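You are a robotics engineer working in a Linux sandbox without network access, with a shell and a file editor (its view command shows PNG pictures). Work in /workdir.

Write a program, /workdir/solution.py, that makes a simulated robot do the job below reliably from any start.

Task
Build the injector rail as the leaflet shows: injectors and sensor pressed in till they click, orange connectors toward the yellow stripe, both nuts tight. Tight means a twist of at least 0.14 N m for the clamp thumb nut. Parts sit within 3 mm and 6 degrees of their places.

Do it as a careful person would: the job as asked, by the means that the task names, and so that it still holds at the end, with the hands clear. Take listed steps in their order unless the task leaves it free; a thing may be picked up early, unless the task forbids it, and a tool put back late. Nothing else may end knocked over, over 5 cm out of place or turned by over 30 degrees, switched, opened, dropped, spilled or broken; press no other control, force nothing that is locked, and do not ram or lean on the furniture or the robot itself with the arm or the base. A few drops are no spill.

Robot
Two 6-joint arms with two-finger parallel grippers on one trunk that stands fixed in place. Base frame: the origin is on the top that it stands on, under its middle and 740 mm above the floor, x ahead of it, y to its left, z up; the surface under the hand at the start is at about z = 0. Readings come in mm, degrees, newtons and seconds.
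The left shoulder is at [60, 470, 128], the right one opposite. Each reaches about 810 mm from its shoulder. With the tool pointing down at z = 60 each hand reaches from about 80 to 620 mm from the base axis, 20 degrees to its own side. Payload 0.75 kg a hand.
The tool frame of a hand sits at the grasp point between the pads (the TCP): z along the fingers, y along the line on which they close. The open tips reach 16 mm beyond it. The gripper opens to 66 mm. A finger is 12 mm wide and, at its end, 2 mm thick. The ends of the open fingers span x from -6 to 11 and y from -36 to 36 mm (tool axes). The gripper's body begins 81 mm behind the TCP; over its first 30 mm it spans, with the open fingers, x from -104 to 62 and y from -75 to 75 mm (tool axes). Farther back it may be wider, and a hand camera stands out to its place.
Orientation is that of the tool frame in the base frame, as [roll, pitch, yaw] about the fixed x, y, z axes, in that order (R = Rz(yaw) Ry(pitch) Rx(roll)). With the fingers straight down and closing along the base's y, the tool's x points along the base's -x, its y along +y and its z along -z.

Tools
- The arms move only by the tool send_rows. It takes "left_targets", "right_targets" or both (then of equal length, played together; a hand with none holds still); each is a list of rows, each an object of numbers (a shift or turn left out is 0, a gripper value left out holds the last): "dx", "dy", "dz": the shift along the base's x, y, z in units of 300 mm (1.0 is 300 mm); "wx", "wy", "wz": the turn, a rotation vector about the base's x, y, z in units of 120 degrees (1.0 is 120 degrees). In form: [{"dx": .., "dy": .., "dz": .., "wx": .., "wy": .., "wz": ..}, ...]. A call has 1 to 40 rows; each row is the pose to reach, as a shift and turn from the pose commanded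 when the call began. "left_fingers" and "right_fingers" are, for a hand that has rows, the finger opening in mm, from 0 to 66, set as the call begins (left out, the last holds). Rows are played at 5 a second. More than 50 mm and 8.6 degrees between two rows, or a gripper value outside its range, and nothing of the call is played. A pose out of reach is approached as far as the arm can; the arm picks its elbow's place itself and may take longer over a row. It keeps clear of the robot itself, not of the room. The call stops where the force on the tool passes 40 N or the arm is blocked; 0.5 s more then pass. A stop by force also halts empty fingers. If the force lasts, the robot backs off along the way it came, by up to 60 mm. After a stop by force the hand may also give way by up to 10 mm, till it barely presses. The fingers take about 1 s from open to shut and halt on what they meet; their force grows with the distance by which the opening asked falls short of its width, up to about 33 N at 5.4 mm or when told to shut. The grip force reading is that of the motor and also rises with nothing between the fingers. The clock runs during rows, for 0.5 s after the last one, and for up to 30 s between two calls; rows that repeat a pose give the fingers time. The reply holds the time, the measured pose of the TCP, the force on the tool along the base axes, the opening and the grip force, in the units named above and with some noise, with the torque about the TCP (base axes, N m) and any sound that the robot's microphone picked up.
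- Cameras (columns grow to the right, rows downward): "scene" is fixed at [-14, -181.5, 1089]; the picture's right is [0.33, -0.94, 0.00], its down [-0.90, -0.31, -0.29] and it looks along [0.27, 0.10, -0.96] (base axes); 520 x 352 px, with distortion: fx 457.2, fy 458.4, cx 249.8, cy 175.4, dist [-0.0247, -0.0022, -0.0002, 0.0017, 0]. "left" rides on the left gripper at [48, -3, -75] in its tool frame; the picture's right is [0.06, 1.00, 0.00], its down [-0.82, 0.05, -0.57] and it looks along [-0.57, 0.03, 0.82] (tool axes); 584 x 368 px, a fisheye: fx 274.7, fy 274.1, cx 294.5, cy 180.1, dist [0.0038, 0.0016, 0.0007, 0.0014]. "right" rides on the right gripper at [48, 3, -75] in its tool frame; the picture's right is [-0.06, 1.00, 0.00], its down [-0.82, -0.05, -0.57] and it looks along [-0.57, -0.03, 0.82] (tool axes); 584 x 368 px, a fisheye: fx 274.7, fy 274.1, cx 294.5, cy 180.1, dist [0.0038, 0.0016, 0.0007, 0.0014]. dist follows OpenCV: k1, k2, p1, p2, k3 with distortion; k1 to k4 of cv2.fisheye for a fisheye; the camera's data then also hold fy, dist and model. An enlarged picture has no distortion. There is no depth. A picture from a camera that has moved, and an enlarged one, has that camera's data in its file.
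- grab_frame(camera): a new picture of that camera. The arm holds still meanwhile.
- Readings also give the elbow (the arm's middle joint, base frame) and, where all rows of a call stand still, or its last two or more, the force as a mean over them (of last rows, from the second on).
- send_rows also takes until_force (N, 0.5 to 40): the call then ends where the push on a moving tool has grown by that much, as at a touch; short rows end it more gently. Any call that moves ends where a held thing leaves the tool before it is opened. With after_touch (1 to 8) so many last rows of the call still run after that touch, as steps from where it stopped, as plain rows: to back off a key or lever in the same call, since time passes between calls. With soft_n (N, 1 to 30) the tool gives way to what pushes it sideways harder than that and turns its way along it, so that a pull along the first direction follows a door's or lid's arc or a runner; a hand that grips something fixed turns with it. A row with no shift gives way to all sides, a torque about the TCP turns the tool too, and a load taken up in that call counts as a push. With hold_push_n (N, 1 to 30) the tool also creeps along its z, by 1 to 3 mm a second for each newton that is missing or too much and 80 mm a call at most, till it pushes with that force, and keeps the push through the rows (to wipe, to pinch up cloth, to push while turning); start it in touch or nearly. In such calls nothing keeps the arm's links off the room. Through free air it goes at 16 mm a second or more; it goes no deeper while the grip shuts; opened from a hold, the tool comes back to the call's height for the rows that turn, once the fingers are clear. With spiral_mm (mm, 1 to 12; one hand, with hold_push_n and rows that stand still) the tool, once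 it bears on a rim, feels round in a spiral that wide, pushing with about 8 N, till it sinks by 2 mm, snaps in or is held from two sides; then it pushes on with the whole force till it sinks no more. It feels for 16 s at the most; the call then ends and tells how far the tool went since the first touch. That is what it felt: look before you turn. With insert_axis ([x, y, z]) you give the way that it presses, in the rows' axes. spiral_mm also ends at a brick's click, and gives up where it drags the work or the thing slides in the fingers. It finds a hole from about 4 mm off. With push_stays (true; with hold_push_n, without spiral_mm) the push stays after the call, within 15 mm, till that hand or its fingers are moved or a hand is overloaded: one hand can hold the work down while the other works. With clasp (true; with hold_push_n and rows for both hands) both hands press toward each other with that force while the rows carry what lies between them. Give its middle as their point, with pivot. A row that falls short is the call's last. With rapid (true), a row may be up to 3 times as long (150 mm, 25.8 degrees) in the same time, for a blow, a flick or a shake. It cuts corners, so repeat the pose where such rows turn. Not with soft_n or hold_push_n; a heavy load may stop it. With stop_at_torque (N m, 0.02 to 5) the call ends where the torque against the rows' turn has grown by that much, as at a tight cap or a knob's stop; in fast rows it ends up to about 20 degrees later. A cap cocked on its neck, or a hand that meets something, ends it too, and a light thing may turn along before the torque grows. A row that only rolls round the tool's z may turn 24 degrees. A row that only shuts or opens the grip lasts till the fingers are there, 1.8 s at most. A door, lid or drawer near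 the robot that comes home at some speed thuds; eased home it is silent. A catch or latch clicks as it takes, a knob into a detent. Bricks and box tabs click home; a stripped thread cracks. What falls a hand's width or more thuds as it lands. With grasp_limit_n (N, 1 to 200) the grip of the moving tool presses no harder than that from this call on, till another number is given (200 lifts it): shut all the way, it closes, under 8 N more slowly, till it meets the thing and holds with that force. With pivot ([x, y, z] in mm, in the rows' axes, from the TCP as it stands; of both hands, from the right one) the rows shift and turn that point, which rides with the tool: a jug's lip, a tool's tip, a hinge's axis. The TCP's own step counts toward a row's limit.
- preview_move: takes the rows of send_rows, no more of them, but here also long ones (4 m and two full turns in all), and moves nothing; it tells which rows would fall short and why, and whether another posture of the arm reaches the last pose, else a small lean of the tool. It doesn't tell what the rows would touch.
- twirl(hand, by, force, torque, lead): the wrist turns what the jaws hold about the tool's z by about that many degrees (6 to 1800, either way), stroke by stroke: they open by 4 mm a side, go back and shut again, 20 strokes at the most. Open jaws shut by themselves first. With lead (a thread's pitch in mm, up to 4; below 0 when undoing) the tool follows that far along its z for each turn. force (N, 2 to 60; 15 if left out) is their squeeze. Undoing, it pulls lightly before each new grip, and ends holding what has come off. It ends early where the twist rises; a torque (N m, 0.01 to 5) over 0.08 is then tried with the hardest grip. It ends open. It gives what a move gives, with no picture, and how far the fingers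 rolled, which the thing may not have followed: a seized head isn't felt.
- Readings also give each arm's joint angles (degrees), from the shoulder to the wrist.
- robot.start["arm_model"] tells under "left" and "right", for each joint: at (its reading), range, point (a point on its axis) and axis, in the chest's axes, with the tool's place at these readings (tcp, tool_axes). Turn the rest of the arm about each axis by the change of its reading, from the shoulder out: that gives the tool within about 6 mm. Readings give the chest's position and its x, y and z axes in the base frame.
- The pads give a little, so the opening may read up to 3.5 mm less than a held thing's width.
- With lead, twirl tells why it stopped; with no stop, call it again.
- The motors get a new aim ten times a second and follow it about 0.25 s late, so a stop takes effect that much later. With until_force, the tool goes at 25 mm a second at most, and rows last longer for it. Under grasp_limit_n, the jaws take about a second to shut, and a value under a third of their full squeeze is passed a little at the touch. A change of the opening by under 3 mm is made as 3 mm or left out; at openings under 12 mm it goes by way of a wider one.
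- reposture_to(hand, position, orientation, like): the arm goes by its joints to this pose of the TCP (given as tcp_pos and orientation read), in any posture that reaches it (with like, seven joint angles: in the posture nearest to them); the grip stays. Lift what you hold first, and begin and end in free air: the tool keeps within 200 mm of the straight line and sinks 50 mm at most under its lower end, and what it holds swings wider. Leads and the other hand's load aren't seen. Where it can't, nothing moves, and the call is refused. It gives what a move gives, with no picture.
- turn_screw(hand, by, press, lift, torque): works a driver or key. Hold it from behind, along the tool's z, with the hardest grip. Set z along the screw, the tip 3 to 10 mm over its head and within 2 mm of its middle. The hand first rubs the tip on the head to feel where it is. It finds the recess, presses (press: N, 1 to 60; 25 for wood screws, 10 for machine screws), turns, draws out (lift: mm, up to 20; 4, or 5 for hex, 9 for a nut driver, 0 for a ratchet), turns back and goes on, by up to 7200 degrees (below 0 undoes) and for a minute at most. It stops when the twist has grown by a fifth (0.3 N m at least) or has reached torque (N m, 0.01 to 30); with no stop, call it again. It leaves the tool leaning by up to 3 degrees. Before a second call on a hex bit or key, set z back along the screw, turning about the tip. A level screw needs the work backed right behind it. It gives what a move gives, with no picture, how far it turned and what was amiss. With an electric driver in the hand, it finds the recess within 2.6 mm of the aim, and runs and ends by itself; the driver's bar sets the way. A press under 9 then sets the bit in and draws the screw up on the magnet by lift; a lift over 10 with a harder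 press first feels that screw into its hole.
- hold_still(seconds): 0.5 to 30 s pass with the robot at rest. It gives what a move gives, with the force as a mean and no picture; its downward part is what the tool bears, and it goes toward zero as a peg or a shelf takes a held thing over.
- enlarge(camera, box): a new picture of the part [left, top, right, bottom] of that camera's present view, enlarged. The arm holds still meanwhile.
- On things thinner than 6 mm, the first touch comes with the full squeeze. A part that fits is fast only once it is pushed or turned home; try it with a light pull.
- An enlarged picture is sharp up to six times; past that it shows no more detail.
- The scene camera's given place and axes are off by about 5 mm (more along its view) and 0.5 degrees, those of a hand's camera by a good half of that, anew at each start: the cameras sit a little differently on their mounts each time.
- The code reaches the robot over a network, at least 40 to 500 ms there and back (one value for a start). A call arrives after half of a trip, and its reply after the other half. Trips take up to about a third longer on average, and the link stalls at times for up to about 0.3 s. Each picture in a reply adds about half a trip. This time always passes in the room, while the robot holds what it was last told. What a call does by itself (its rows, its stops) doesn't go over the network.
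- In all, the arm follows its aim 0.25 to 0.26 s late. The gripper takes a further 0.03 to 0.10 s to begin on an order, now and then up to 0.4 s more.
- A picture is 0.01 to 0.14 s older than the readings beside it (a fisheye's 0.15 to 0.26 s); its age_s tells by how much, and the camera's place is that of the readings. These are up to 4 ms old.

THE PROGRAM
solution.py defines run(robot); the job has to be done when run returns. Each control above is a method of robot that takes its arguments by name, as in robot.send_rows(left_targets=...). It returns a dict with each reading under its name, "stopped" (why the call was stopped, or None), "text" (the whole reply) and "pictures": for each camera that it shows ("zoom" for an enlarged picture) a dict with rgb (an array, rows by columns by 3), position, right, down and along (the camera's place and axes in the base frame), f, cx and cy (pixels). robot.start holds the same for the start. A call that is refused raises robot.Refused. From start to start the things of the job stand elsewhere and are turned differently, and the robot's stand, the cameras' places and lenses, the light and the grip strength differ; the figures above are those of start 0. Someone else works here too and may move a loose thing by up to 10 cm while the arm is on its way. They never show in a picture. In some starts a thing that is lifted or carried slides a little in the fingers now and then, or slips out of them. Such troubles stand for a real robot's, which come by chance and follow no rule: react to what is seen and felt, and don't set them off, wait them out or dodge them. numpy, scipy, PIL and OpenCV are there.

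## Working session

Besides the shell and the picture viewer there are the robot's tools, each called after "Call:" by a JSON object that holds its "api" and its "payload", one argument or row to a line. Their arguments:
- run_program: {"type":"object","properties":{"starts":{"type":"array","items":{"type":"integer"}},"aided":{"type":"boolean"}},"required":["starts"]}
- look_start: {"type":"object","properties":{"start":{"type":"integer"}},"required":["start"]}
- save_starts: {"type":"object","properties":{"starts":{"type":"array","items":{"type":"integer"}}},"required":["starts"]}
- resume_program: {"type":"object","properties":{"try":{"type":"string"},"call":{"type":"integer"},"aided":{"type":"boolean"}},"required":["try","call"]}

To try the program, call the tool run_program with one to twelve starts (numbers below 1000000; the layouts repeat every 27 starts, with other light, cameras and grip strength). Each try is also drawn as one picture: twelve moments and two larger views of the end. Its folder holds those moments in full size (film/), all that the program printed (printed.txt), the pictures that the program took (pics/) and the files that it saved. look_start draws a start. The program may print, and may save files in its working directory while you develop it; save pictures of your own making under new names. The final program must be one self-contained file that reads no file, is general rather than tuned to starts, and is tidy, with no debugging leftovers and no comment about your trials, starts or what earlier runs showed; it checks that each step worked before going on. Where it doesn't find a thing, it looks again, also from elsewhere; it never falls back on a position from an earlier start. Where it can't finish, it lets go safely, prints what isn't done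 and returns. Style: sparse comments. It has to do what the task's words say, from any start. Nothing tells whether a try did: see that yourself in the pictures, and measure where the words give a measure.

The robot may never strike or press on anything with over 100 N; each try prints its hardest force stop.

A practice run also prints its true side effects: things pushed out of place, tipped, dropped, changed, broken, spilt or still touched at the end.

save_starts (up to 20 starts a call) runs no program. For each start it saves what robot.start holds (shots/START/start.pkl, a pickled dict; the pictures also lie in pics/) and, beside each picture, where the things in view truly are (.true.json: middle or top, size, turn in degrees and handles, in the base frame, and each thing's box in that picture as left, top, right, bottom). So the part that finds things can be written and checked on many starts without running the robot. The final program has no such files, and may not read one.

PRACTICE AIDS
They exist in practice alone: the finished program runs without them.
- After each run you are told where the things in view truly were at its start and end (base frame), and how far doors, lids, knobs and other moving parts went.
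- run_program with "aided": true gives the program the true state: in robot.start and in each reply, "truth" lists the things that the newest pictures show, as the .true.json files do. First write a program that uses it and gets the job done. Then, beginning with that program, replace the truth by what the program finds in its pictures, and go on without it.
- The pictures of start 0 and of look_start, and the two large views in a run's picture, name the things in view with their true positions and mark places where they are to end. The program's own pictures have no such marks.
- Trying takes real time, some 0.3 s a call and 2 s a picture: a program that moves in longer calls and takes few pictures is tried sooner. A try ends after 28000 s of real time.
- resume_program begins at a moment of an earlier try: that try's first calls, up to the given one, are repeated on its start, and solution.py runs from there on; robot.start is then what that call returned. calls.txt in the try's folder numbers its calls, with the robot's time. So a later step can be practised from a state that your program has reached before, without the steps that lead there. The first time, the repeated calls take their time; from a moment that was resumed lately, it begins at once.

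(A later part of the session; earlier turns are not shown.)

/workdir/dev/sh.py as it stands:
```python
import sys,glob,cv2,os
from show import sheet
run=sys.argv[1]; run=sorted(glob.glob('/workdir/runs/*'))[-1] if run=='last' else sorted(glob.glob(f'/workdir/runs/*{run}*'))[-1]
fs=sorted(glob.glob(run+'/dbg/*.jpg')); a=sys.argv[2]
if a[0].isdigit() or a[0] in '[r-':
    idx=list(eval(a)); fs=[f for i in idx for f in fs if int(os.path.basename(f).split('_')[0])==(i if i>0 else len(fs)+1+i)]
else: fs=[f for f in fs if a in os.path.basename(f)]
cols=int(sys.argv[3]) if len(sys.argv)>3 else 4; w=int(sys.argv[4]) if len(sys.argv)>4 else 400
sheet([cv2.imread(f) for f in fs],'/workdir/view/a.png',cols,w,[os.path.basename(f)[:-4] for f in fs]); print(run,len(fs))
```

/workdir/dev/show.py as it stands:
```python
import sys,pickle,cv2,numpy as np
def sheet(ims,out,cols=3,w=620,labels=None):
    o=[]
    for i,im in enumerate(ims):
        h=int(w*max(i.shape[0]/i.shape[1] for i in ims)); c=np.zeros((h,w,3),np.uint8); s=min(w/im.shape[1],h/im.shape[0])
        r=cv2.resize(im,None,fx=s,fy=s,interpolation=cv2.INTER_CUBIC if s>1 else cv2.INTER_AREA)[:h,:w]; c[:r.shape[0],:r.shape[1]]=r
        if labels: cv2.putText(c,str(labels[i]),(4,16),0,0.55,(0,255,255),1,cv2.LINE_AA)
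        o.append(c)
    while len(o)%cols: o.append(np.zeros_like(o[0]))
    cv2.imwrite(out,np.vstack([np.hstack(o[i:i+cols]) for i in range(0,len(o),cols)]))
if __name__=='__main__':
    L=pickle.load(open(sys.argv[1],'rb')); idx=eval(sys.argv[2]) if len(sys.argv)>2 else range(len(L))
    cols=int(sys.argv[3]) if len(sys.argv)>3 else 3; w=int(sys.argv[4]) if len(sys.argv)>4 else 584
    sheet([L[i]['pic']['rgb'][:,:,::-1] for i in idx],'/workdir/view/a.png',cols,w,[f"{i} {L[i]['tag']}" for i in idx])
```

View /workdir/runs/067_start67/film.png

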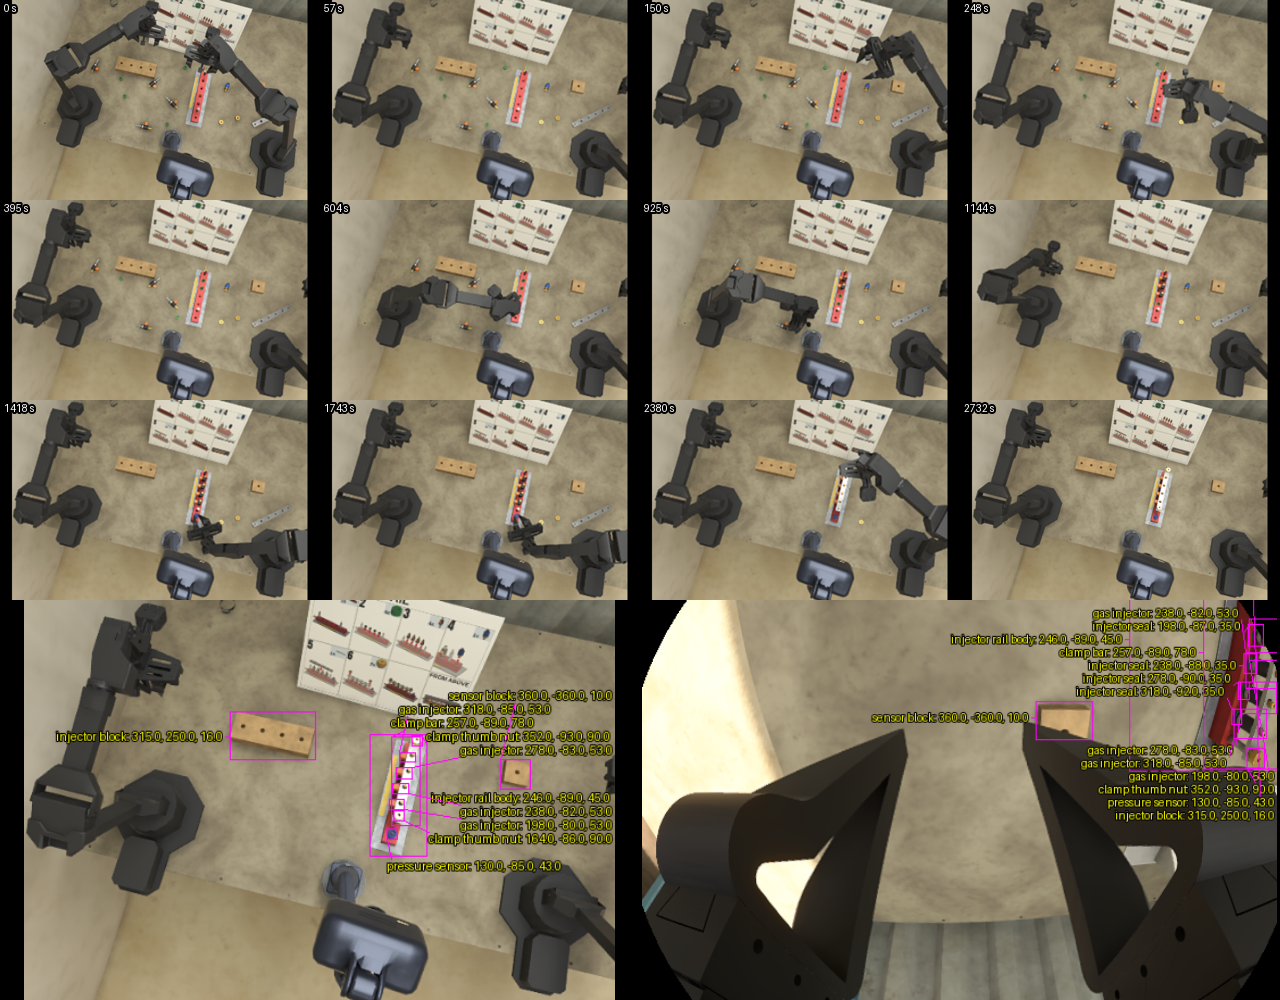

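```bash
cd /workdir; awk '/===== sensor/{f=1} /===== bar/{f=0} f' runs/067_start67/out.txt | grep -v "touch\|firm" | cut -c1-200 | head -150
```

```text
===== sensor 1
plan sensor direct right 0.2 [ 324.75 -207.96   10.39] [  31.88   33.25   90.65   21.33   88.24 -151.53] [-0.61  0.11 -0.79] -> [134.43 -84.48  33.98] [104.39   9.86 127.85 -74.29  54.47 -58.53] [ 0.6
     flat 0.74 propped 0.72 [-0.28  0.03 -0.27  0.01  0.03  0.1 ]
     flat 0.74 propped 0.72 [-0.27  0.03 -0.26  0.    0.02  0.09]
  #188 sensor 0.74 174 [-0.19 -0.5  -0.15 -0.05 -0.29 -0.2 ] blue 0.9 black 0.5 brass 0.8
  LEVEL right sensor 0.6379945986084437 seen -0.2 [ 324.58 -208.43   10.21]
     flat 0.64 propped 0.65 [-0.88  0.17 -0.34  0.15  0.83  0.04]
     flat 0.64 propped 0.67 [-0.95  0.19 -0.37 13.75 -1.42 -0.01]
  #189 sensor 0.64 208 [ 0.25  0.11 -0.54 -0.03 -0.17  0.14] blue 0.8 black 0.5 brass 0.6
  t1326 at [-0.12  1.01  0.22  0.46  0.32 -0.17] F [ 0.  -0.2 -0.9] open 32.0 0.1 
  t1328 gripped [-0.02  1.01  0.33  0.54  0.31 -0.13] F [0.6 0.  0.2] open 19.5 19.7 
  #190 hold 0.73 186 [ 0.13 -0.01 -0.27 -0.02  0.   -0.07] blue 0.9 black 0.7 brass 0.6
  #191 rail 0.85 286 [-0.46  1.5   0.47  0.03 -0.01 -0.01] orange 0.9 lit 1.0 brass 0.9 black 0.7 green 0.0 red 0.9 yellow 1.0
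  #192 hold 0.91 185 [ 0.12  0.    0.02  0.04  0.05 -0.01] blue 0.9 black 1.0 brass 0.8
  #193 rail 0.76 243 [-0.18  0.16  0.56  0.13  0.02 -0.12] orange 0.7 lit 1.0 brass 0.7 black 0.4 green 0.0 red 1.0 yellow 1.0
  t1345 align [ 3.6   1.27 10.16 -0.12 -0.69 -0.25] F [-0.3  2.5 -1.2] open 19.5 18.9 
  BLOCKED [5.84 3.61 2.82 2.96 4.42 4.6  2.99] [-0.6  1.1 -1.5]
  #194 rail 0.78 200 [-0.35 -0.26  0.19  0.01 -0.15  0.09] orange 0.7 lit 1.0 brass 0.7 black 0.5 green 0.0 red 1.0 yellow 1.0
  t1358 align [ 1.36  1.17  0.3  -0.1   0.41 -0.11] F [-0.6  1.1 -1.5] open 19.5 19.4 
  BLOCKED [3.52 5.77 4.34 4.65 3.41] [-0.7  1.1 -1.2]
  #195 rail 0.78 201 [-0.27 -0.21  0.2   0.   -0.15  0.08] orange 0.8 lit 1.0 brass 0.8 black 0.4 green 0.0 red 1.0 yellow 1.0
  t1366 align [ 0.81  1.44  0.21 -0.19 -0.05  0.11] F [-0.7  1.1 -1.2] open 19.5 19.0 
  BLOCKED [3.23 4.54 2.1  2.48 3.77 4.19 3.06] [-1.1  1.8 -1.5]
  #196 rail 0.79 196 [-0.45 -0.29  0.24  0.05 -0.18  0.06] orange 0.8 lit 1.0 brass 0.8 black 0.4 green 0.0 red 1.0 yellow 1.0
  t1376 align [ 1.69  0.36 -0.38 -0.38  0.76 -0.27] F [-1.1  1.8 -1.5] open 19.5 19.0 
  BLOCKED [3.46 5.39 3.49 3.46 1.34 1.51 2.16 1.04 2.23 2.06 2.32 2.78] [-0.7  1.  -0.4]
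  #197 rail 0.79 195 [-0.26 -0.19  0.37 -0.01 -0.18  0.07] orange 0.8 lit 1.0 brass 0.8 black 0.5 green 0.0 red 1.0 yellow 1.0
  t1396 align [ 0.15  1.28  0.   -0.26  0.67  0.12] F [-0.7  1.  -0.4] open 19.5 19.5 
  BLOCKED [2.58 4.27 6.22 2.28 3.05 2.35 3.57 2.89] [-1.2 -0.8 -1. ]
  #198 rail 0.76 199 [-0.22 -0.26  0.08 -0.03 -0.15  0.02] orange 0.7 lit 1.0 brass 0.7 black 0.4 green 0.0 red 1.0 yellow 1.0
  t1408 align [ 1.28  0.68  0.42  0.06  0.01 -0.51] F [-1.2 -0.8 -1. ] open 19.5 19.0 
  BLOCKED [2.85 4.58 3.23 3.12 2.71] [ 0.7 -0.4 -1.3]
  t1418 lower 6.9  F [-0.6 -2.7  5.5] open 19.5 19.1 
  t1420 lower 6.9  F [-2.  -9.3 14.6] open 19.5 18.6 
  t1420 dipped [ 3.74  3.07  0.92  0.34 -0.9  -0.12] F [-2.  -9.3 14.6] open 19.5 18.6 
  #199 hold 0.93 173 [-0.23  0.03 -0.13 -3.05  5.06  0.03] blue 0.9 black 1.0 brass 0.8
  #200 rail 0.75 230 [-0.33  0.09  0.25 -0.02 -0.13  0.  ] orange 0.8 lit 1.0 brass 0.7 black 0.4 green 0.0 red 1.0 yellow 1.0
  t1423 align [-0.04 -1.76  8.06 -3.58  4.68 -0.2 ] F [-1.9  2.5 -2.7] open 19.1 18.9 
  #201 rail 0.71 226 [-0.19 -0.36 -0.06 -0.02 -0.02 -0.02] orange 0.8 lit 1.0 brass 0.7 black 0.2 green 0.0 red 1.0 yellow 1.0
  t1446 align [-0.08  0.67  0.85 -0.03  0.24  0.17] F [ 1.5 -1.5 -0.5] open 19.1 19.2 
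  t1450 lower 4.7  F [-1.5 -4.   5. ] open 19.1 19.3 
  t1452 lower 4.6  F [-3.1 -8.7 14.1] open 19.1 19.1 
  t1452 dipped [ 0.37  1.41 -1.35 -0.27 -1.29  0.62] F [-3.1 -8.7 14.1] open 19.1 19.1 
  #202 hold 0.92 175 [-0.01  0.   -0.08 -1.01  1.37  0.06] blue 0.9 black 1.0 brass 0.9
  #203 rail 0.76 251 [-0.01 -0.16  0.23  0.03 -0.06 -0.05] orange 0.9 lit 1.0 brass 0.7 black 0.4 green 0.0 red 1.0 yellow 1.0
  t1455 align [ 2.28 -1.58  9.52 -1.41  1.13 -0.25] F [ 0.9  1.1 -0.8] open 19.1 18.7 
  BLOCKED [2.71 1.45 2.62 2.93 2.37 3.89] [-0.6 -0.3 -0.3]
  #204 rail 0.73 247 [-0.17 -0.05  0.28  0.04 -0.   -0.04] orange 0.9 lit 1.0 brass 0.7 black 0.2 green 0.0 red 1.0 yellow 1.0
  t1467 align [ 1.2   1.73  0.48 -0.2   0.66  0.29] F [-0.6 -0.3 -0.3] open 19.1 19.0 
  #205 rail 0.74 245 [-0.22 -0.14  0.22 -0.02  0.1   0.07] orange 0.8 lit 1.0 brass 0.7 black 0.3 green 0.0 red 1.0 yellow 1.0
  t1488 align [ 0.33  0.69  0.85 -0.29  0.07 -0.52] F [ 1.3 -2.  -1. ] open 19.1 18.8 
  t1492 lower 6.5  F [-1.9 -1.2  5.3] open 19.1 18.8 
  t1493 lower 6.4  F [-0.5 -9.9 12.8] open 19.1 19.6 
  t1493 dipped [ 3.79  4.76  0.43 -0.43 -1.94  0.39] F [-0.5 -9.9 12.8] open 19.1 19.6 
  #206 hold 0.96 179 [-0.1  -0.1   0.27 -0.71  1.07  0.03] blue 1.0 black 1.0 brass 0.9
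  #207 rail 0.74 254 [-0.27 -0.12  0.27  0.02 -0.04  0.04] orange 0.8 lit 1.0 brass 0.8 black 0.3 green 0.0 red 1.0 yellow 1.0
  t1497 align [-0.63 -0.25 10.72 -1.09  0.96  0.19] F [-0.2 -2.5  0. ] open 19.1 18.9 
  #208 rail 0.71 242 [ 0.13 -0.21 -0.13  0.02  0.06  0.  ] orange 0.8 lit 1.0 brass 0.7 black 0.2 green 0.0 red 1.0 yellow 1.0
  t1512 align [ 0.19  0.22  0.7  -0.14 -0.14 -0.41] F [-0.3  0.5 -2. ] open 19.1 19.0 
  t1516 lower 5.2  F [-2.7 -1.1  3.3] open 19.1 19.2 
  t1517 lower 5.2  F [-1.8 -9.8 12.5] open 19.1 18.7 
  t1517 dipped [ 0.76  0.41 -0.77 -0.58 -1.75  0.27] F [-1.8 -9.8 12.5] open 19.1 18.7 
  #209 hold 0.98 180 [-0.03 -0.03  0.04 -0.01  0.01  0.  ] blue 1.0 black 1.0 brass 1.0
  #210 rail 0.73 252 [ 0.07  0.13  0.35  0.04  0.12 -0.03] orange 0.9 lit 1.0 brass 0.7 black 0.3 green 0.0 red 1.0 yellow 1.0
  t1521 align [ 2.3  -1.35 10.9  -0.53 -0.47 -0.21] F [-0.4  1.  -1.4] open 19.1 18.5 
  BLOCKED [1.88 1.9  1.3  1.83 2.82 3.18 3.18 2.45] [-0.1  0.1 -0.8]
  #211 rail 0.71 250 [-0.07  0.25  0.05 -0.01  0.06 -0.02] orange 0.9 lit 1.0 brass 0.7 black 0.2 green 0.0 red 0.9 yellow 1.0
  t1536 align [0.34 1.13 1.22 0.   0.87 0.1 ] F [-0.1  0.1 -0.8] open 19.1 18.9 
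  #212 rail 0.70 244 [-0.09  0.1   0.21  0.   -0.02  0.01] orange 0.8 lit 1.0 brass 0.7 black 0.2 green 0.0 red 0.9 yellow 1.0
  t1542 align [ 0.21  0.59  0.08 -0.1  -0.03  0.01] F [-0.2 -0.2 -0.7] open 19.1 18.9 
  t1546 lower 6.4  F [-1.3 -1.6  3.9] open 19.1 18.4 
  t1547 lower 6.4  F [-0.5 -7.9 13.8] open 19.1 19.2 
  t1547 dipped [ 1.21  4.04  0.35 -0.07 -1.74  0.8 ] F [-0.5 -7.9 13.8] open 19.1 19.2 
TROUBLE Trouble('the sensor does not enter its port')
  t1569 laid [-0.2  11.46 -1.    3.98  0.26 -0.15] F [-2.7 -2.2 -1.5] open 19.1 19.3 
  #213 whole rail 0.98 415 [0.15 0.15 0.01 0.12 0.22 0.17] orange 1.0 lit 1.0 brass 0.9 black 1.0 red 1.0 yellow 1.0
  #214 set sensor 0.05 145 [ 0.42 -0.08 -0.19  0.06  0.01  0.  ] blue 0.1 black 0.0 brass 0.0
===== sensor 1
  #216 sensor 0.94 150 [ 0.32  1.82 -0.03  0.01  0.06  1.78] blue 0.9 black 1.0 brass 0.9
FOUND sensor [ 322.94 -192.25   10.37] [ 0.98 -0.18 -0.  ]
plan sensor direct right 2.2 [ 322.94 -192.25   10.37] [  33.66   34.41   88.49   22.13   88.61 -149.92] [-0.61  0.11 -0.79] -> [134.1  -83.49  33.99] [104.41  10.08 127.5  -74.21  54.61 -58.69] [ 0.6
     flat 0.72 propped 0.73 [-0.04  0.01 -0.03 -0.01 -0.04 -0.01]
     flat 0.72 propped 0.75 [  0.24  -0.03   0.2  -13.69   1.89  -0.08]
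  #217 sensor 0.72 175 [ 0.05  0.33 -0.07 -0.03 -0.16  0.28] blue 0.9 black 0.5 brass 0.8
  LEVEL right sensor 1.141141647772418 seen -0.1 [ 323.   -191.95   10.28]
     flat 0.64 propped 0.70 [-1.45  0.2  -0.69  0.21  1.2   0.21]
     flat 0.64 propped 0.70 [-1.56  0.21 -0.74 13.8  -1.1   0.32]
  #218 sensor 0.64 206 [ 1.51  1.33 -0.82 -0.15 -0.86 -0.23] blue 0.7 black 0.6 brass 0.6
  t1624 at [ 0.38 -0.1   0.18  0.17 -0.12  0.07] F [-0.6 -1.7 -2.2] open 32.0 0.1 
  t1626 gripped [ 0.22  0.8   1.02  0.42 -0.04 -0.01] F [-0.3 -0.3 -0.3] open 19.5 19.6 
  #219 hold 0.83 182 [-0.62  0.12  0.24  0.01  0.    0.05] blue 1.0 black 0.9 brass 0.6
  #220 rail 0.82 279 [ 0.21  0.45 -0.01 -0.04  0.07 -0.05] orange 0.9 lit 0.9 brass 0.8 black 0.6 green 0.0 red 0.9 yellow 1.0
  #221 hold 0.94 172 [ 0.98  0.56 -0.94  0.83 -1.52 -0.01] blue 1.0 black 1.0 brass 0.8
  #222 rail 0.77 247 [-0.25 -0.13  0.4   0.05 -0.06 -0.1 ] orange 0.7 lit 1.0 brass 0.7 black 0.4 green 0.0 red 1.0 yellow 0.9
  t1642 align [ 4.49  2.49 10.58  0.99 -2.2  -0.05] F [-1.7  1.8 -1. ] open 19.1 19.2 
  BLOCKED [6.37 3.74 1.98 2.74 3.13 3.79 2.99] [ 0.5  0.7 -1.1]
  #223 rail 0.79 201 [-0.49 -0.13  0.27  0.04 -0.09  0.01] orange 0.8 lit 1.0 brass 0.7 black 0.4 green 0.0 red 1.0 yellow 1.0
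  t1655 align [1.44 1.27 1.2  0.24 0.21 0.02] F [ 0.5  0.7 -1.1] open 19.1 19.0 
  BLOCKED [3.59 2.78 2.45 4.16 5.63 5.07 4.57] [-1.8  2.1 -0.9]
  #224 rail 0.78 202 [-0.16 -0.3   0.18 -0.04 -0.13 -0.07] orange 0.8 lit 1.0 brass 0.7 black 0.4 green 0.0 red 1.0 yellow 1.0
  t1666 align [1.18 2.22 1.89 0.32 0.37 0.29] F [-1.8  2.1 -0.9] open 19.1 19.4 
  BLOCKED [4.38 2.82 4.05 3.45 3.46 2.59] [ 0.4  1.  -1. ]
  #225 rail 0.77 203 [-0.45 -0.4   0.01  0.05 -0.13 -0.02] orange 0.8 lit 0.8 brass 0.7 black 0.4 green 0.0 red 1.0 yellow 1.0
  t1675 align [ 1.09  1.34  1.3   0.32 -0.42 -0.16] F [ 0.4  1.  -1. ] open 19.1 19.9 
  BLOCKED [3.1  5.17 4.29 1.9  2.57 3.25 3.46 3.34] [-1.3  2.3 -0.8]
  #226 rail 0.77 200 [-0.22 -0.14  0.17  0.01 -0.15 -0.02] orange 0.8 lit 0.8 brass 0.7 black 0.4 green 0.0 red 1.0 yellow 1.0
  t1688 align [ 0.53  1.47  1.02  0.15 -0.19  0.17] F [-1.3  2.3 -0.8] open 19.1 19.5 
  BLOCKED [2.71 2.77 4.64 4.08 4.05] [-0.8  2.8 -1.3]
  #227 rail 0.77 202 [-0.14 -0.28  0.23 -0.04 -0.13 -0.04] orange 0.8 lit 0.9 brass 0.7 black 0.4 green 0.0 red 1.0 yellow 1.0
  t1695 align [ 1.33  1.9   1.54  0.46  0.36 -0.1 ] F [-0.8  2.8 -1.3] open 19.1 19.2 
  BLOCKED [4.16 3.27 3.37 2.82 4.37 3.23 6.66 2.28 3.95 3.46 4.2  4.04] [-0.8  2.3 -0.8]
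  t1717 lower 9.0  F [ 0.8 -3.9  4.6] open 19.1 19.2 
  t1718 lower 8.8  F [-1.3 -9.5 14.4] open 19.1 19.0 
  t1718 dipped [ 4.61  7.44  2.84  1.01 -2.36  0.98] F [-1.3 -9.5 14.4] open 19.1 19.0 
  #228 hold 0.94 170 [-0.19 -0.06 -2.24 -1.98  3.43  0.03] blue 1.0 black 1.0 brass 0.8
  #229 rail 0.75 229 [-0.21 -0.11  0.43  0.07 -0.12  0.02] orange 0.7 lit 1.0 brass 0.6 black 0.4 green 0.0 red 1.0 yellow 1.0
  t1722 align [-1.63 -0.17  7.18 -2.29  3.37 -0.04] F [-0.6  2.1 -2.2] open 19.1 19.3 
  BLOCKED [4.63 3.4  4.41 2.82 2.52 3.07 4.05 3.12 3.87] [-0.2 -0.6 -1.8]
  #230 rail 0.72 235 [-0.21 -0.03 -0.19  0.03 -0.03 -0.06] orange 0.7 lit 1.0 brass 0.6 black 0.3 green 0.0 red 1.0 yellow 1.0
  t1738 align [0.64 1.92 1.21 0.06 0.62 0.07] F [-0.2 -0.6 -1.8] open 19.1 19.5 
  #231 rail 0.73 229 [-0.36 -0.16  0.31  0.04  0.01  0.02] orange 0.8 lit 1.0 brass 0.7 black 0.3 green 0.0 red 1.0 yellow 1.0
  t1759 align [ 1.2   0.89 -0.02 -0.68  0.14 -0.42] F [-0.2  0.  -2.7] open 19.1 19.1 
  #232 rail 0.73 237 [-0.12 -0.04 -0.05 -0.   -0.   -0.04] orange 0.9 lit 1.0 brass 0.7 black 0.3 green 0.0 red 1.0 yellow 0.9
  t1779 align [ 0.78  0.6   1.63  0.14 -0.24 -0.23] F [-0.7 -1.1 -0.8] open 19.1 19.1 
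  #233 rail 0.73 235 [-0.34 -0.32  0.07  0.05  0.07 -0.09] orange 0.8 lit 1.0 brass 0.7 black 0.3 green 0.0 red 1.0 yellow 1.0
  t1800 align [ 0.77  1.19  0.98 -0.04 -0.16 -0.37] F [ 1.2 -3.1  0.4] open 19.1 19.2 
  BLOCKED [2.54 2.68 5.48 2.58 2.8 ] [-1.3  3.2 -0.7]
  #234 rail 0.72 224 [-0.17  0.14  0.    0.05 -0.1  -0.08] orange 0.7 lit 1.0 brass 0.6 black 0.4 green 0.0 red 1.0 yellow 1.0
  t1807 align [ 0.63  0.74  0.28 -0.35  0.64 -0.29] F [-1.3  3.2 -0.7] open 19.1 18.7 
  t1819 lower 0.7  F [-1.8 -1.3 -2.4] open 19.1 19.1 
  t1819 dipped [-0.57 -1.01 -5.34 -1.22 -0.32 -0.24] F [-1.8 -1.3 -2.4] open 19.1 19.1 
  t1821 down [ 0.69  0.83 -7.75  0.1   0.14 -0.24] F [ 0.5 -2.9 -0.3] open 19.1 19.2 
STOOD ([130.0, -85.0, 44.0], -167.0, 0)
  #235 rail 0.85 177 [ 0.09 -0.15  0.31  0.16  0.02 -0.03] orange 0.8 lit 0.2 black 1.0 red 1.0 yellow 1.0
  #236 set sensor 0.89 227 [-0.39 -0.05 -0.62  0.31  0.18  0.  ] blue 1.0 black 1.0 brass 0.6
   stands [128.49  -0.11  22.88] [-0.    0.01  1.  ] -149.9998119868649
  t1859 gripped [-1.61  0.64  1.04 -0.73  0.51 -0.05] F [-0.1 -6.2  0. ] open 10.5 32.5 
  t1862 push 32 [ 0.99 -0.81 -2.04 -0.36 -0.01  0.  ] F [1.3 1.7 0.8] open 10.5 33.0 heard: snap
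  #237 rail 0.86 176 [-0.11  0.28  0.69  0.13  0.1   0.  ] orange 0.8 lit 0.3 black 1.0 red 1.0 yellow 1.0
  #238 set sensor 0.90 228 [-0.22 -0.06 -0.43  0.26  0.31  0.  ] blue 1.0 black 1.0 brass 0.6
PRESSED  snap [128.38  -0.07  21.07] [-0.01  0.    1.  ] -179.99939163971817 ([130.0, -85.0, 43.0], -167.0, 0) ([245.0, -86.0, 45.0], 179.0, 0)
SAVED step09 1866.8 cpu 132
  #239 whole rail 0.91 463 [ 0.24  0.13  0.12  0.08 -0.05  0.02] orange 1.0 blue 0.7 brass 0.7 black 0.9 red 1.0 yellow 1.0
```

```bash
cd /workdir; for d in runs/067_*; do echo -n "$(basename $d) $(grep -c BLOCKED $d/out.txt); "; done; echo; awk '/===== nut/{f=1} f' runs/067_start67/out.txt | grep -v "touch\|firm" | cut -c1-220 | head -50
```

```text
067_start58 0; 067_start59 1; 067_start61 4; 067_start63 3; 067_start65 1; 067_start66 3; 067_start67 24; 067_start69 1; 067_start71 1; 067_start73 0; 067_start74 12; 067_start76 5; 
===== nut 2
plan nut direct right 0.0 [ 184.59 -282.74    8.  ] [  57.39   -8.3   143.8    -2.72   45.88 -101.27] [-0.  0. -1.] -> [356.07 -85.06  89.99] [  53.38   27.51   73.45   -2.72   80.42 -112.39] [ 0.  0. -1.]
     plain 0.84 tumbled 0.42 [ 0.  0. -1.]
     flat 0.84 propped 0.84 [-0.35  0.29 -1.02  0.13 -0.01 -0.  ]
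  #250 nut 0.84 139 [-1.54  0.17 -0.34 -0.02  0.01 -0.  ] lit 1.0 brass 0.8
  LEVEL right nut 0.08223027270048888 seen -0.3 [ 183.05 -282.57    7.66]
  #251 nut 0.90 170 [-0.    0.17 -0.88  0.15 -0.26  0.  ] lit 1.0 brass 0.9
  t2006 at [-0.21  1.46  0.03  0.24 -0.   -0.01] F [ 0.8 -0.5 -1.3] open 32.8 0.0 
  t2009 gripped [-0.18  1.83  0.2   0.13 -0.27  0.19] F [ 0.8 -1.   0.2] open 20.7 8.9 
  #252 hold 0.80 165 [-0.08  0.14 -0.32  0.01  0.   -0.  ] lit 1.0 brass 0.7
  #253 rail 0.80 152 [ 0.05 -0.46  0.01 -0.37  0.   -0.05] orange 0.8 steel 0.8 lit 0.8 brass 0.4 red 1.0 yellow 1.0
  #254 hold 0.88 143 [-0.1   0.09 -0.31  0.01 -0.01  0.  ] lit 1.0 brass 0.8
  #255 rail 0.78 163 [ 0.17  0.45  0.1  -0.39  0.12 -0.06] orange 0.8 steel 0.7 lit 0.7 brass 0.4 red 1.0 yellow 0.9
  t2020 align [-0.52 -0.   11.73  0.43 -0.07  0.42] F [ 1.   0.  -2.2] open 20.3 31.1 
  #256 rail 0.80 178 [-0.45  0.24 -0.31 -0.42 -0.17 -0.07] orange 0.8 steel 0.9 lit 0.8 brass 0.3 red 0.9 yellow 0.9
  t2039 align [ 0.48  0.21  1.27  0.08 -0.27 -0.13] F [-1.3 -0.2 -2. ] open 20.3 31.3 
  STOP stopped in row 9 (right hand): the force on the tool passed its limit at 40 N (the readings are from after the stop); the commanded pose is now the measured one [ 1.5  1.1 -0.3] [0.05, -0.11, -0.05]
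TROUBLE Stopped('the right arm was stopped: stopped in row 9 (right hand): the force on the tool passed its limit at 40 N (the readings are from after the stop); the commanded pose is now the measured one')
  STOP stopped in row 6 (right hand): the held thing left the tool; the commanded pose is now the measured one [4.  5.3 2.8] [-0.26, 0.15, -0.04]
  #257 whole rail 0.79 523 [-0.32  0.41  0.5  -0.29  0.03 -0.84] orange 0.8 blue 0.8 steel 0.9 lit 0.7 brass 0.7 black 0.2 red 1.0 yellow 1.0
  #258 set nut 0.92 81 [ 0.02 -0.7  -0.01  0.01  0.1  -0.  ] lit 1.0 brass 0.9
ADOPTED nut -94
===== nut 2
  #259 rail 0.65 253 [ 0.02  0.24 -0.6  -0.56  0.03  0.03] orange 0.6 steel 0.7 lit 0.5 brass 0.3 black 0.0 red 1.0 yellow 1.0
  #260 set nut 0.99 190 [ 0.31 -1.36 -0.28  0.07  0.06  0.  ] lit 1.0 brass 1.0
  nut at [-94.33   1.33  87.7 ]
  #261 set nut 0.88 200 [ 0.33 -0.64 -0.   -0.01  0.08  0.  ] lit 1.0 brass 0.8
  #262 set nut 0.95 200 [-0.43 -0.85 -0.   -0.02 -0.12  0.  ] lit 1.0 brass 0.9
  sweep -165 165 friction 0.01 bias [-0.38 -0.05]
  #263 set nut 0.96 200 [-0.41 -0.84 -0.   -0.02 -0.12  0.  ] lit 1.0 brass 0.9
  t2124 centred 0.0 [   0.83    0.52    0.17 -177.39  -27.24    0.05] F [3.7 5.2 1.1] open 30.8 0.1 stops so far: 1, the hardest at 40 N
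  t2138 turned [   0.35    0.46   -0.39 -153.17  -93.12    0.52] F [1.8 3.4 0.1] open 19.5 33.3 stops so far: 1, the hardest at 40 N
  #264 set nut 0.96 200 [-0.2  -1.26 -0.    0.09 -0.08 -0.  ] lit 1.0 brass 0.9
  BLOCKED [7.47 3.7  8.07 1.82 1.22 1.2  5.5  2.7  5.11 4.82] [1.7 2.3 0.9]
  t2159 centred 0.9 [   1.23    1.14   -0.14 -172.11  -48.96    0.68] F [1.7 2.3 0.9] open 31.6 0.1 stops so far: 1, the hardest at 40 N
  t2175 turned [   1.44    0.66   -0.55 -153.34  -92.09    0.77] F [4.8 5.3 5.3] open 19.5 33.4 stops so far: 1, the hardest at 40 N
  #265 set nut 0.97 200 [-0.33 -1.25 -0.    0.06 -0.1   0.  ] lit 1.0 brass 1.0
  BLOCKED [7.82 1.68 8.89 2.18 1.93 2.7  3.44 1.39 2.07 2.78 2.85 2.51] [-0.7 -0.9 -1.8]
  t2200 centred 1.8 [   0.69    0.59    0.64 -172.95  -48.38   -0.14] F [-0.7 -0.9 -1.8] open 31.6 0.1 stops so far: 1, the hardest at 40 N
  t2215 turned [   0.3     0.43    0.25 -153.31  -93.39    0.79] F [1.3 1.7 1.5] open 20.7 32.8 stops so far: 1, the hardest at 40 N
  #266 set nut 0.93 201 [-0.12 -0.08 -0.    0.07 -0.09 -0.  ] lit 1.0 brass 0.9
  BLOCKED [7.65 1.44 4.61 2.27 2.69 4.6 ] [-0.9 -0.5 -2.1]
  t2230 centred 2.7 [   1.31   -0.94   -0.97 -172.77  -48.19    1.62] F [-0.9 -0.5 -2.1] open 30.4 0.2 stops so far: 1, the hardest at 40 N
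  t2245 turned [   0.43    0.09   -1.12 -153.55  -91.65    1.77] F [2.2 2.3 0.6] open 20.7 32.9 stops so far: 1, the hardest at 40 N
  #267 set nut 0.91 200 [-0.78 -0.92 -0.    0.08 -0.09  0.  ] lit 1.0 brass 0.9
  t2266 centred 3.6 [  -0.18    0.06    0.65 -173.    -48.72    0.43] F [-4.2 -3.4 -2.6] open 30.8 0.1 stops so far: 1, the hardest at 40 N
  t2282 turned [   0.45    0.08   -0.13 -153.61  -92.99    0.93] F [-0.5  0.5  0.3] open 19.1 33.2 stops so far: 1, the hardest at 40 N
  #268 set nut 0.93 200 [-0.19 -0.22 -0.    0.06 -0.11 -0.  ] lit 1.0 brass 0.9
  BLOCKED [7.73 1.87 6.98 2.23 2.15 2.79] [-2.5 -2.4 -1.8]
  t2297 centred 4.5 [   0.85    0.58    1.06 -172.88  -48.98   -0.23] F [-2.5 -2.4 -1.8] open 31.2 0.2 stops so far: 1, the hardest at 40 N
```

```bash
cd /workdir; grep -n "SEAL\|TROUBLE\|=====\|patted\|STOOD\|PRESSED" runs/067_start71/out.txt | cut -c1-170 | head -30; echo; grep -n -B12 -A12 "SEAL IN DOUBT" runs/067_start76/out.txt | cut -c1-170
```

```text
74:===== seal 4
98:SEAL [-0.29  0.46 -1.11 -0.55  1.25 -0.  ] ([328.0, -208.0, 35.0], 87.0, 0)
101:===== seal 3
126:SEAL [-0.24  0.24 -0.9   1.35  1.49 -0.43] ([325.0, -168.0, 35.0], -48.0, 0)
129:===== seal 2
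152:SEAL [-0.45  0.3  -0.83  2.16 -0.89 -0.5 ] ([322.0, -128.0, 35.0], -8.0, 0)
155:===== seal 1
196:SEAL [-0.04  0.77 -1.05 -0.06  1.85 -0.  ] ([318.0, -88.0, 35.0], 162.0, 0)
199:===== injector 4
204:  SEAL IN DOUBT
207:SEAL [  0.2   -0.05   1.56 -37.31  -7.75  -1.74] ([325.0, -167.0, 37.0], -90.0, 38)
208:TROUBLE Trouble('the seal does not sit in its port')
210:===== seal 1
254:SEAL [ 0.84  0.37  0.82 -3.03 13.82 -0.01] ([325.0, -167.0, 36.0], -82.0, 14)
256:  t652 patted [ 0.45  0.75  1.71  1.08 -0.18  0.03] F [-1.4 -1.4  1. ] open 12.8 0.2 
259:SEAL [ 0.55  0.21 -0.58 -1.75  0.52  0.01] ([325.0, -168.0, 35.0], -81.0, 0)
262:===== injector 4
290:STOOD ([334.0, -204.0, 55.0], 123.0, 0)
301:PRESSED  snap [-59.56   0.41  14.51] [-0. -0.  1.] -179.74190298063357 ([335.0, -207.0, 53.0], 95.0, 0) ([322.0, -135.0, 45.0], 95.0, 0)
304:===== injector 3
308:  SEAL IN DOUBT
311:SEAL [-0.25  0.1  -1.08  0.27  1.52  0.  ] ([325.0, -168.0, 35.0], -82.0, 0)
333:STOOD ([331.0, -164.0, 55.0], 120.0, 0)
345:PRESSED  snap [-20.03   0.55  13.14] [ 0. -0.  1.] -179.67572706899296 ([332.0, -167.0, 53.0], 95.0, 0) ([322.0, -135.0, 45.0], 95.0, 0)
348:===== injector 2
383:STOOD ([327.0, -123.0, 55.0], 137.0, 0)
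395:PRESSED  snap [20.39  0.48 13.85] [-0.   -0.01  1.  ] -179.93930331383012 ([329.0, -127.0, 53.0], 94.0, 0) ([322.0, -135.0, 45.0], 95.0, 0)
398:===== injector 1
432:STOOD ([325.0, -89.0, 55.0], 80.0, 0)
443:PRESSED  snap [60.14  0.31 13.13] [0. 0. 1.] -179.83689787602896 ([325.0, -87.0, 53.0], 95.0, 0) ([322.0, -135.0, 45.0], 95.0, 0)

235-  #105 set injector 0.88 123 [ 0.2   0.18 -0.33  0.01  0.33 -0.3 ] brass 0.7 orange 0.9 black 1.0
236-   askew -0.3 ([297.0, -120.0, 55.0], -99.0, 0)
237-  t603 push 32 [ 0.17  0.18 -1.52 -0.01  0.21  0.1 ] F [ 1.5  4.5 -0.2] open 7.7 32.8 heard: snap
238-  #106 rail 0.70 342 [ 0.13 -0.33  0.45 -0.05 -0.15  0.1 ] green 0.3 red 0.9 lit green 0.4 yellow 1.0
239-  #107 set injector 0.97 186 [ 0.36  0.11  0.02 -0.03  0.32 -0.42] brass 0.9 orange 1.0 black 1.0
240-PRESSED  snap [-60.04   0.04  13.49] [-0.    0.01  1.  ] 179.5783108353775 ([297.0, -120.0, 53.0], -99.0, 0) ([293.0, -193.0, 45.0], -99.0, 0)
241-SAVED step05 608.0 cpu 39
242-  #108 whole rail 0.85 349 [ 0.09 -0.75 -0.09  0.05  0.25  0.06] brass 1.0 orange 1.0 red 1.0 lit green 0.7 green 0.3 black 0.8 lit 1.0 yellow 1.0
243-===== injector 3
244-  #109 set seal 0.94 53 [ 0.16 -1.27 -0.07 -0.02 -0.   -0.  ] green 1.0 lit green 0.9
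245-  #110 set seal 0.98 59 [ 0.02 -0.33 -0.02 -0.01  0.   -0.  ] green 1.0 lit green 1.0
246-  #111 set seal 0.40 59 [ 0.95  0.35 -0.02 -0.01  0.01 -0.  ] green 0.0 lit green 0.8
247:  SEAL IN DOUBT
248-  #112 rail 0.84 233 [-0.27  0.78  0.36  0.07  0.04  0.05] lit bore 0.9 red 1.0 lit green 0.4 green 0.5 lit 1.0 yellow 1.0
249-  #113 set seal 0.37 160 [ -4.23   1.7    3.77 -14.24 -68.32   2.42] green 0.0 lit green 0.9
250-TROUBLE Missing('the seal is not where it was put')
251-  #114 whole rail 0.89 355 [ 0.24 -0.06 -0.18  0.07  0.26 -0.04] brass 1.0 orange 0.9 lit bore 1.0 red 1.0 lit green 0.7 green 0.4 black 0.8 lit 1.0 yellow 1.0
252-  #115 set seal 0.46 62 [ 0.25  0.03 -0.01  0.19  0.17 -0.  ] green 0.0 lit green 1.0
253-===== seal 1
254-     plain 0.80 tumbled 0.37 [ 0.46 -0.89 -0.  ]
255-  #117 seal 0.80 71 [ 0.05 -0.45  0.    0.02 -0.    0.  ] green 1.0 lit green 0.5
256-FOUND seal [ 320.69 -225.87    9.28] [-0. -0.  1.]
257-plan seal direct right 3.4 [ 320.69 -225.87    9.28] [ 42.04  11.92 115.71   2.41  51.59  52.37] [ 0.  0. -1.] -> [ 284.01 -242.7    33.98] [ 45.16   2.44 121.9    2.
258-  #118 seal 1.00 134 [ 0.21  0.35 -0.23  0.07  0.03  0.  ] green 1.0 lit green 1.0
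259-  #119 seal 1.00 141 [-0.01 -0.08 -0.31 -0.1  -0.03 -0.  ] green 1.0 lit green 1.0
```

```bash
cd /workdir; sed -n 101,208p runs/067_start71/out.txt | grep -v "touch\|firm\|flat\|plain" | cut -c1-210
```

```text
===== seal 3
plan seal direct right 1.7 [246.06 -58.62   5.5 ] [ 67.47  27.74  91.74  -4.39  63.69 -58.84] [-0.  0. -1.] -> [ 337.86 -165.09   34.01] [ 49.34  18.39  99.81  -4.42  64.98 -17.97] [ 0.  0. -1.]
  #64 seal 0.99 148 [-1.98  0.41 -0.47 -0.02 -0.01 -0.  ] lit green 1.0 green 1.0
  LEVEL right seal 0.5094996868061727 seen -0.5 [244.08 -58.21   5.03]
  #65 seal 0.99 182 [-0.03 -0.39 -0.89 -0.07 -0.01 -0.  ] lit green 1.0 green 1.0
  t260 at [-0.17 -0.06  0.3  -0.21  0.18  0.3 ] F [-0.9 -3.7 -1.6] open 28.7 0.1 
  t263 gripped [ 0.34  0.02  0.7  -0.15  0.1   0.3 ] F [ 0.1  0.6 -0.6] open 13.4 3.9 
  #66 hold 0.94 156 [ 0.03 -0.52  0.96  2.07  1.42 -0.02] lit green 0.9 green 1.0
  #67 rail 0.83 174 [-0.43 -0.71  0.5  -0.03 -0.2   0.08] green 0.4 lit 0.9 lit green 0.5 yellow 1.0 red 1.0 lit bore 0.8
  #68 hold 0.92 154 [-0.07 -0.05 -0.05 -0.02 -0.    0.  ] lit green 0.9 green 0.9
  #69 rail 0.82 171 [-0.59 -0.66  0.74 -0.03 -0.23  0.02] green 0.4 lit 1.0 lit green 0.6 yellow 1.0 red 0.9 lit bore 1.0
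  t273 align [-0.53 -1.77 10.47 -0.55  0.41 -0.06] F [-0.5 -1.2 -2. ] open 13.4 3.7 
  #70 rail 0.79 177 [-0.28  0.41  0.49 -0.   -0.22 -0.02] green 0.3 lit 1.0 lit green 0.5 yellow 1.0 red 1.0
  t277 align [-0.35 -0.65  0.37 -0.18 -0.11  0.17] F [-1.8 -1.  -1.4] open 13.4 3.7 
  #71 rail 0.81 176 [ 0.1   0.25  0.54 -0.02 -0.21 -0.01] green 0.3 lit 1.0 lit green 0.5 yellow 1.0 red 1.0
  t285 align [ 0.09  0.17  0.46  0.07 -0.32  0.06] F [ 1.8  3.2 -1.1] open 13.4 4.3 
  t288 lower 0.6  F [4.9 4.  1. ] open 13.4 3.8 
  t288 down [-0.73 -0.49 -3.89 -0.33 -0.1  -0.07] F [4.9 4.  1. ] open 13.4 3.8 
  #72 rail 0.72 245 [-0.17  0.48  0.42 -0.1  -0.21 -0.04] green 0.3 lit 0.7 lit green 0.6 yellow 1.0 red 1.0 lit bore 0.4
  #73 set seal 0.99 140 [-0.17 -0.2  -0.92 -1.59  1.23 -0.44] lit green 1.0 green 1.0
SEAL [-0.24  0.24 -0.9   1.35  1.49 -0.43] ([325.0, -168.0, 35.0], -48.0, 0)
SAVED step02 292.9 cpu 23
  #74 whole rail 0.84 335 [ 0.25  0.19 -0.39 -0.3  -0.26  0.06] green 0.4 lit 1.0 lit green 0.3 yellow 1.0 red 1.0 lit bore 1.0
===== seal 2
plan seal direct right 1.7 [135.93  90.66   5.5 ] [  83.92   51.13   48.82   -4.45   83.18 -109.07] [-0. -0. -1.] -> [ 333.65 -125.68   34.01] [52.69 22.82 92.69 -4.46 67.62 47.09] [ 0.  0. -1.]
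  #75 seal 1.00 147 [-1.64 -0.47 -0.66 -0.03  0.05 -0.  ] lit green 1.0 green 1.0
  LEVEL right seal -0.27239704146765575 seen -0.7 [134.29  90.19   4.84]
  #76 seal 1.00 181 [-0.11  0.1  -0.82 -0.15 -0.14  0.  ] lit green 1.0 green 1.0
  t323 at [ 0.73  0.28  0.17  0.42 -0.04  0.  ] F [1.3 8.  0. ] open 29.0 0.1 
  t326 gripped [ 0.63  0.28  0.17  0.42 -0.04  0.  ] F [1.  7.8 0.6] open 14.0 3.9 
  #77 hold 0.83 157 [ 0.25 -0.22 -0.37 -0.68  3.61  0.  ] lit green 0.8 green 0.8
  #78 rail 0.82 279 [ 0.29 -0.28 -0.33 -0.21 -0.1  -0.12] green 0.5 lit 1.0 lit green 0.4 yellow 1.0 red 1.0 lit bore 0.8
  #79 hold 0.79 156 [-0.01 -0.   -0.06  0.    0.01  0.  ] lit green 0.8 green 0.8
  #80 rail 0.86 197 [ 0.04  0.29 -0.4   0.01 -0.09 -0.01] green 0.7 lit 0.9 lit green 0.6 yellow 1.0 red 1.0 lit bore 0.9
  t340 align [-0.55 -1.78 10.91 -0.41  0.58 -0.22] F [-0.5 -2.2 -1.4] open 14.0 4.1 
  #81 rail 0.89 183 [-0.13  0.19 -0.43  0.13 -0.15  0.04] green 0.7 lit 1.0 lit green 0.7 yellow 1.0 red 1.0 lit bore 0.9
  t348 align [ 0.41  0.22  0.4  -0.14  0.13  0.04] F [ 1.2  3.  -1.3] open 14.0 5.3 
  t352 lower 1.8  F [0.3 0.5 0.1] open 13.9 4.9 
  t354 lower 0.7  F [-3.1 -3.3  3.2] open 13.9 4.6 
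  t354 down [ 0.88 -1.06 -3.77 -0.55  0.45  0.19] F [-3.1 -3.3  3.2] open 13.9 4.6 
  #82 rail 0.76 250 [-0.25 -0.05 -0.25 -0.04 -0.13 -0.05] green 0.6 lit 0.9 lit green 0.5 yellow 1.0 red 1.0 lit bore 0.5
  #83 set seal 0.99 145 [-0.16 -0.51 -0.86  0.71  2.23 -0.5 ] lit green 1.0 green 1.0
SEAL [-0.45  0.3  -0.83  2.16 -0.89 -0.5 ] ([322.0, -128.0, 35.0], -8.0, 0)
SAVED step03 359.1 cpu 26
  #84 whole rail 0.83 337 [ 0.73 -0.07  0.56 -0.6   0.03  0.07] green 0.5 lit 1.0 lit green 0.4 yellow 1.0 red 1.0 lit bore 1.0
===== seal 1
plan seal relay left 0.0 [475.36 109.65   5.51] [-41.59  47.62  55.01   1.29  80.7   -3.89] [ 0. -0. -1.] -> [145.  75.   0.] [-78.63  19.51 105.19   1.29  58.63 148.43] [ 0.  0. -1.]
  #85 seal 0.99 148 [-2.78 -0.92 -0.64  0.06 -0.07  0.  ] lit green 1.0 green 1.0
  LEVEL left seal -1.1530799135021752 seen -0.6 [472.58 108.73   4.87]
  #86 seal 1.00 184 [-0.08  0.21 -0.12  0.18  0.41 -0.  ] lit green 1.0 green 1.0
  t396 at [ 0.79  0.39 -0.02 -0.12 -0.35  0.01] F [ 5.5 -5.3 -0.9] open 29.0 0.1 
  t398 gripped [ 0.68  0.09  0.18 -0.12 -0.35 -0.09] F [-0.3 -0.3 -0.8] open 14.1 4.5 
  #87 hold 0.84 142 [ 0.26 -0.21 -0.09 -2.41 -2.96 -0.01] lit green 0.8 green 0.9
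  t418 laid [ 0.12 -1.77 -3.83  0.09  0.11 -0.13] F [-0.1 -1.4  5.1] open 13.8 3.5 
plan seal direct right 1.7 [145.   75.    5.5] [82.17 47.99 54.84 -4.46 80.31 49.56] [ 0.  0. -1.] -> [330.74 -86.15  34.01] [ 56.49  28.25  83.69  -4.46  71.21 -40.9 ] [ 0.  0. -1.]
  #88 seal 1.00 148 [ 0.47 -0.61 -0.56  0.01  0.05  0.  ] lit green 1.0 green 1.0
  LEVEL right seal -0.11528218333072715 seen -0.6 [145.47  74.39   4.94]
  #89 seal 0.99 181 [ 0.22  0.11 -0.74 -0.04  0.04  0.  ] lit green 1.0 green 1.0
  t453 at [-0.08  0.55  0.44  0.01  0.04  0.17] F [ 0.4  6.1 -0.1] open 28.9 0.0 
  t456 gripped [-0.06  0.56  0.57  0.09  0.09  0.06] F [2.1 8.1 0. ] open 14.0 3.4 
  #90 hold 0.94 146 [-0.38  0.02 -0.06  1.55 -2.65  0.02] lit green 0.9 green 1.0
  #91 rail 0.84 182 [-0.63  0.45  0.13 -0.04 -0.08 -0.08] green 0.5 lit 1.0 lit green 0.3 yellow 1.0 red 1.0 lit bore 0.9
  #92 hold 0.97 146 [-0.06 -0.1   0.16 -0.01  0.01 -0.01] lit green 0.9 green 1.0
  #93 rail 0.84 172 [-0.56 -0.79  0.15 -0.13  0.01 -0.05] green 0.5 lit 1.0 lit green 0.4 yellow 1.0 red 1.0 lit bore 1.0
  t469 align [ 1.47  0.01  9.6  -0.35  0.29  0.08] F [ 1.3  2.8 -1.3] open 14.0 3.9 
  #94 rail 0.82 163 [ 0.41  0.55  0.08 -0.11 -0.06 -0.06] green 0.5 lit 1.0 lit green 0.5 yellow 1.0 red 1.0
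  t476 align [-0.4  -0.84  1.05 -0.17 -0.03  0.08] F [-3.1 -4.3 -2.6] open 14.0 3.6 
  #95 rail 0.82 162 [ 0.08  0.55  0.05 -0.11 -0.06 -0.04] green 0.5 lit 1.0 lit green 0.5 yellow 1.0 red 1.0
  t480 align [ 0.72  0.08 -0.11 -0.04 -0.21  0.07] F [ 0.6  1.8 -0.2] open 14.0 3.3 
  #96 rail 0.80 163 [ 0.12  0.57  0.1  -0.06 -0.05 -0.11] green 0.4 lit 1.0 lit green 0.4 yellow 1.0 red 1.0
  t492 align [-0.4   0.07  0.21  0.08  0.09  0.11] F [-2.5 -4.5 -2.9] open 14.0 3.4 
  t496 lower -0.1  F [ 1.2  1.4 -0.4] open 14.8 0.4 
  t496 down [-0.6  -0.51 -4.61 -0.34  0.35  0.12] F [ 1.2  1.4 -0.4] open 14.8 0.4 
  #97 rail 0.72 223 [ 0.01  0.03  0.11 -0.04 -0.02 -0.03] green 0.5 lit 0.6 lit green 0.4 yellow 1.0 red 1.0 lit bore 0.3
  #98 set seal 1.00 140 [-0.78  0.03 -1.11 -1.84 -0.21 -0.  ] lit green 1.0 green 1.0
SEAL [-0.04  0.77 -1.05 -0.06  1.85 -0.  ] ([318.0, -88.0, 35.0], 162.0, 0)
SAVED step04 500.9 cpu 35
  #99 whole rail 0.77 323 [ 0.05  1.1  -0.23 -0.61 -0.6  -0.01] green 0.5 lit 1.0 lit green 0.3 yellow 1.0 red 1.0
===== injector 4
  #100 set seal 0.80 47 [-0.45 -0.19 -0.01 -0.01  0.01  0.  ] lit green 0.6 green 1.0
  #101 set seal 0.54 54 [ 0.54  0.58  0.01  0.01 -0.01 -0.  ] lit green 0.3 green 0.8
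  #102 set seal 0.74 57 [-0.76 -0.37 -0.03  0.01  0.01  0.  ] lit green 0.5 green 1.0
  #103 set seal 0.83 55 [-0.54 -1.02 -0.06 -0.    0.01  0.  ] lit green 0.6 green 1.0
  SEAL IN DOUBT
  #104 rail 0.69 441 [-0.   -0.35  0.24 -0.05 -0.1  -0.1 ] green 0.4 lit 0.4 lit green 0.4 yellow 1.0 red 1.0 lit bore 0.2
  #105 set seal 1.00 183 [ -1.56  -0.27   1.49  10.81 -36.55  -1.69] lit green 1.0 green 1.0
SEAL [  0.2   -0.05   1.56 -37.31  -7.75  -1.74] ([325.0, -167.0, 37.0], -90.0, 38)
TROUBLE Trouble('the seal does not sit in its port')
```

```bash
cd /workdir/dev; python3 sh.py 067_start71 "[73,74,78,80,81,82,84,91,97,99,101,105]" 4 320
```

```text
/workdir/runs/067_start71 12
```

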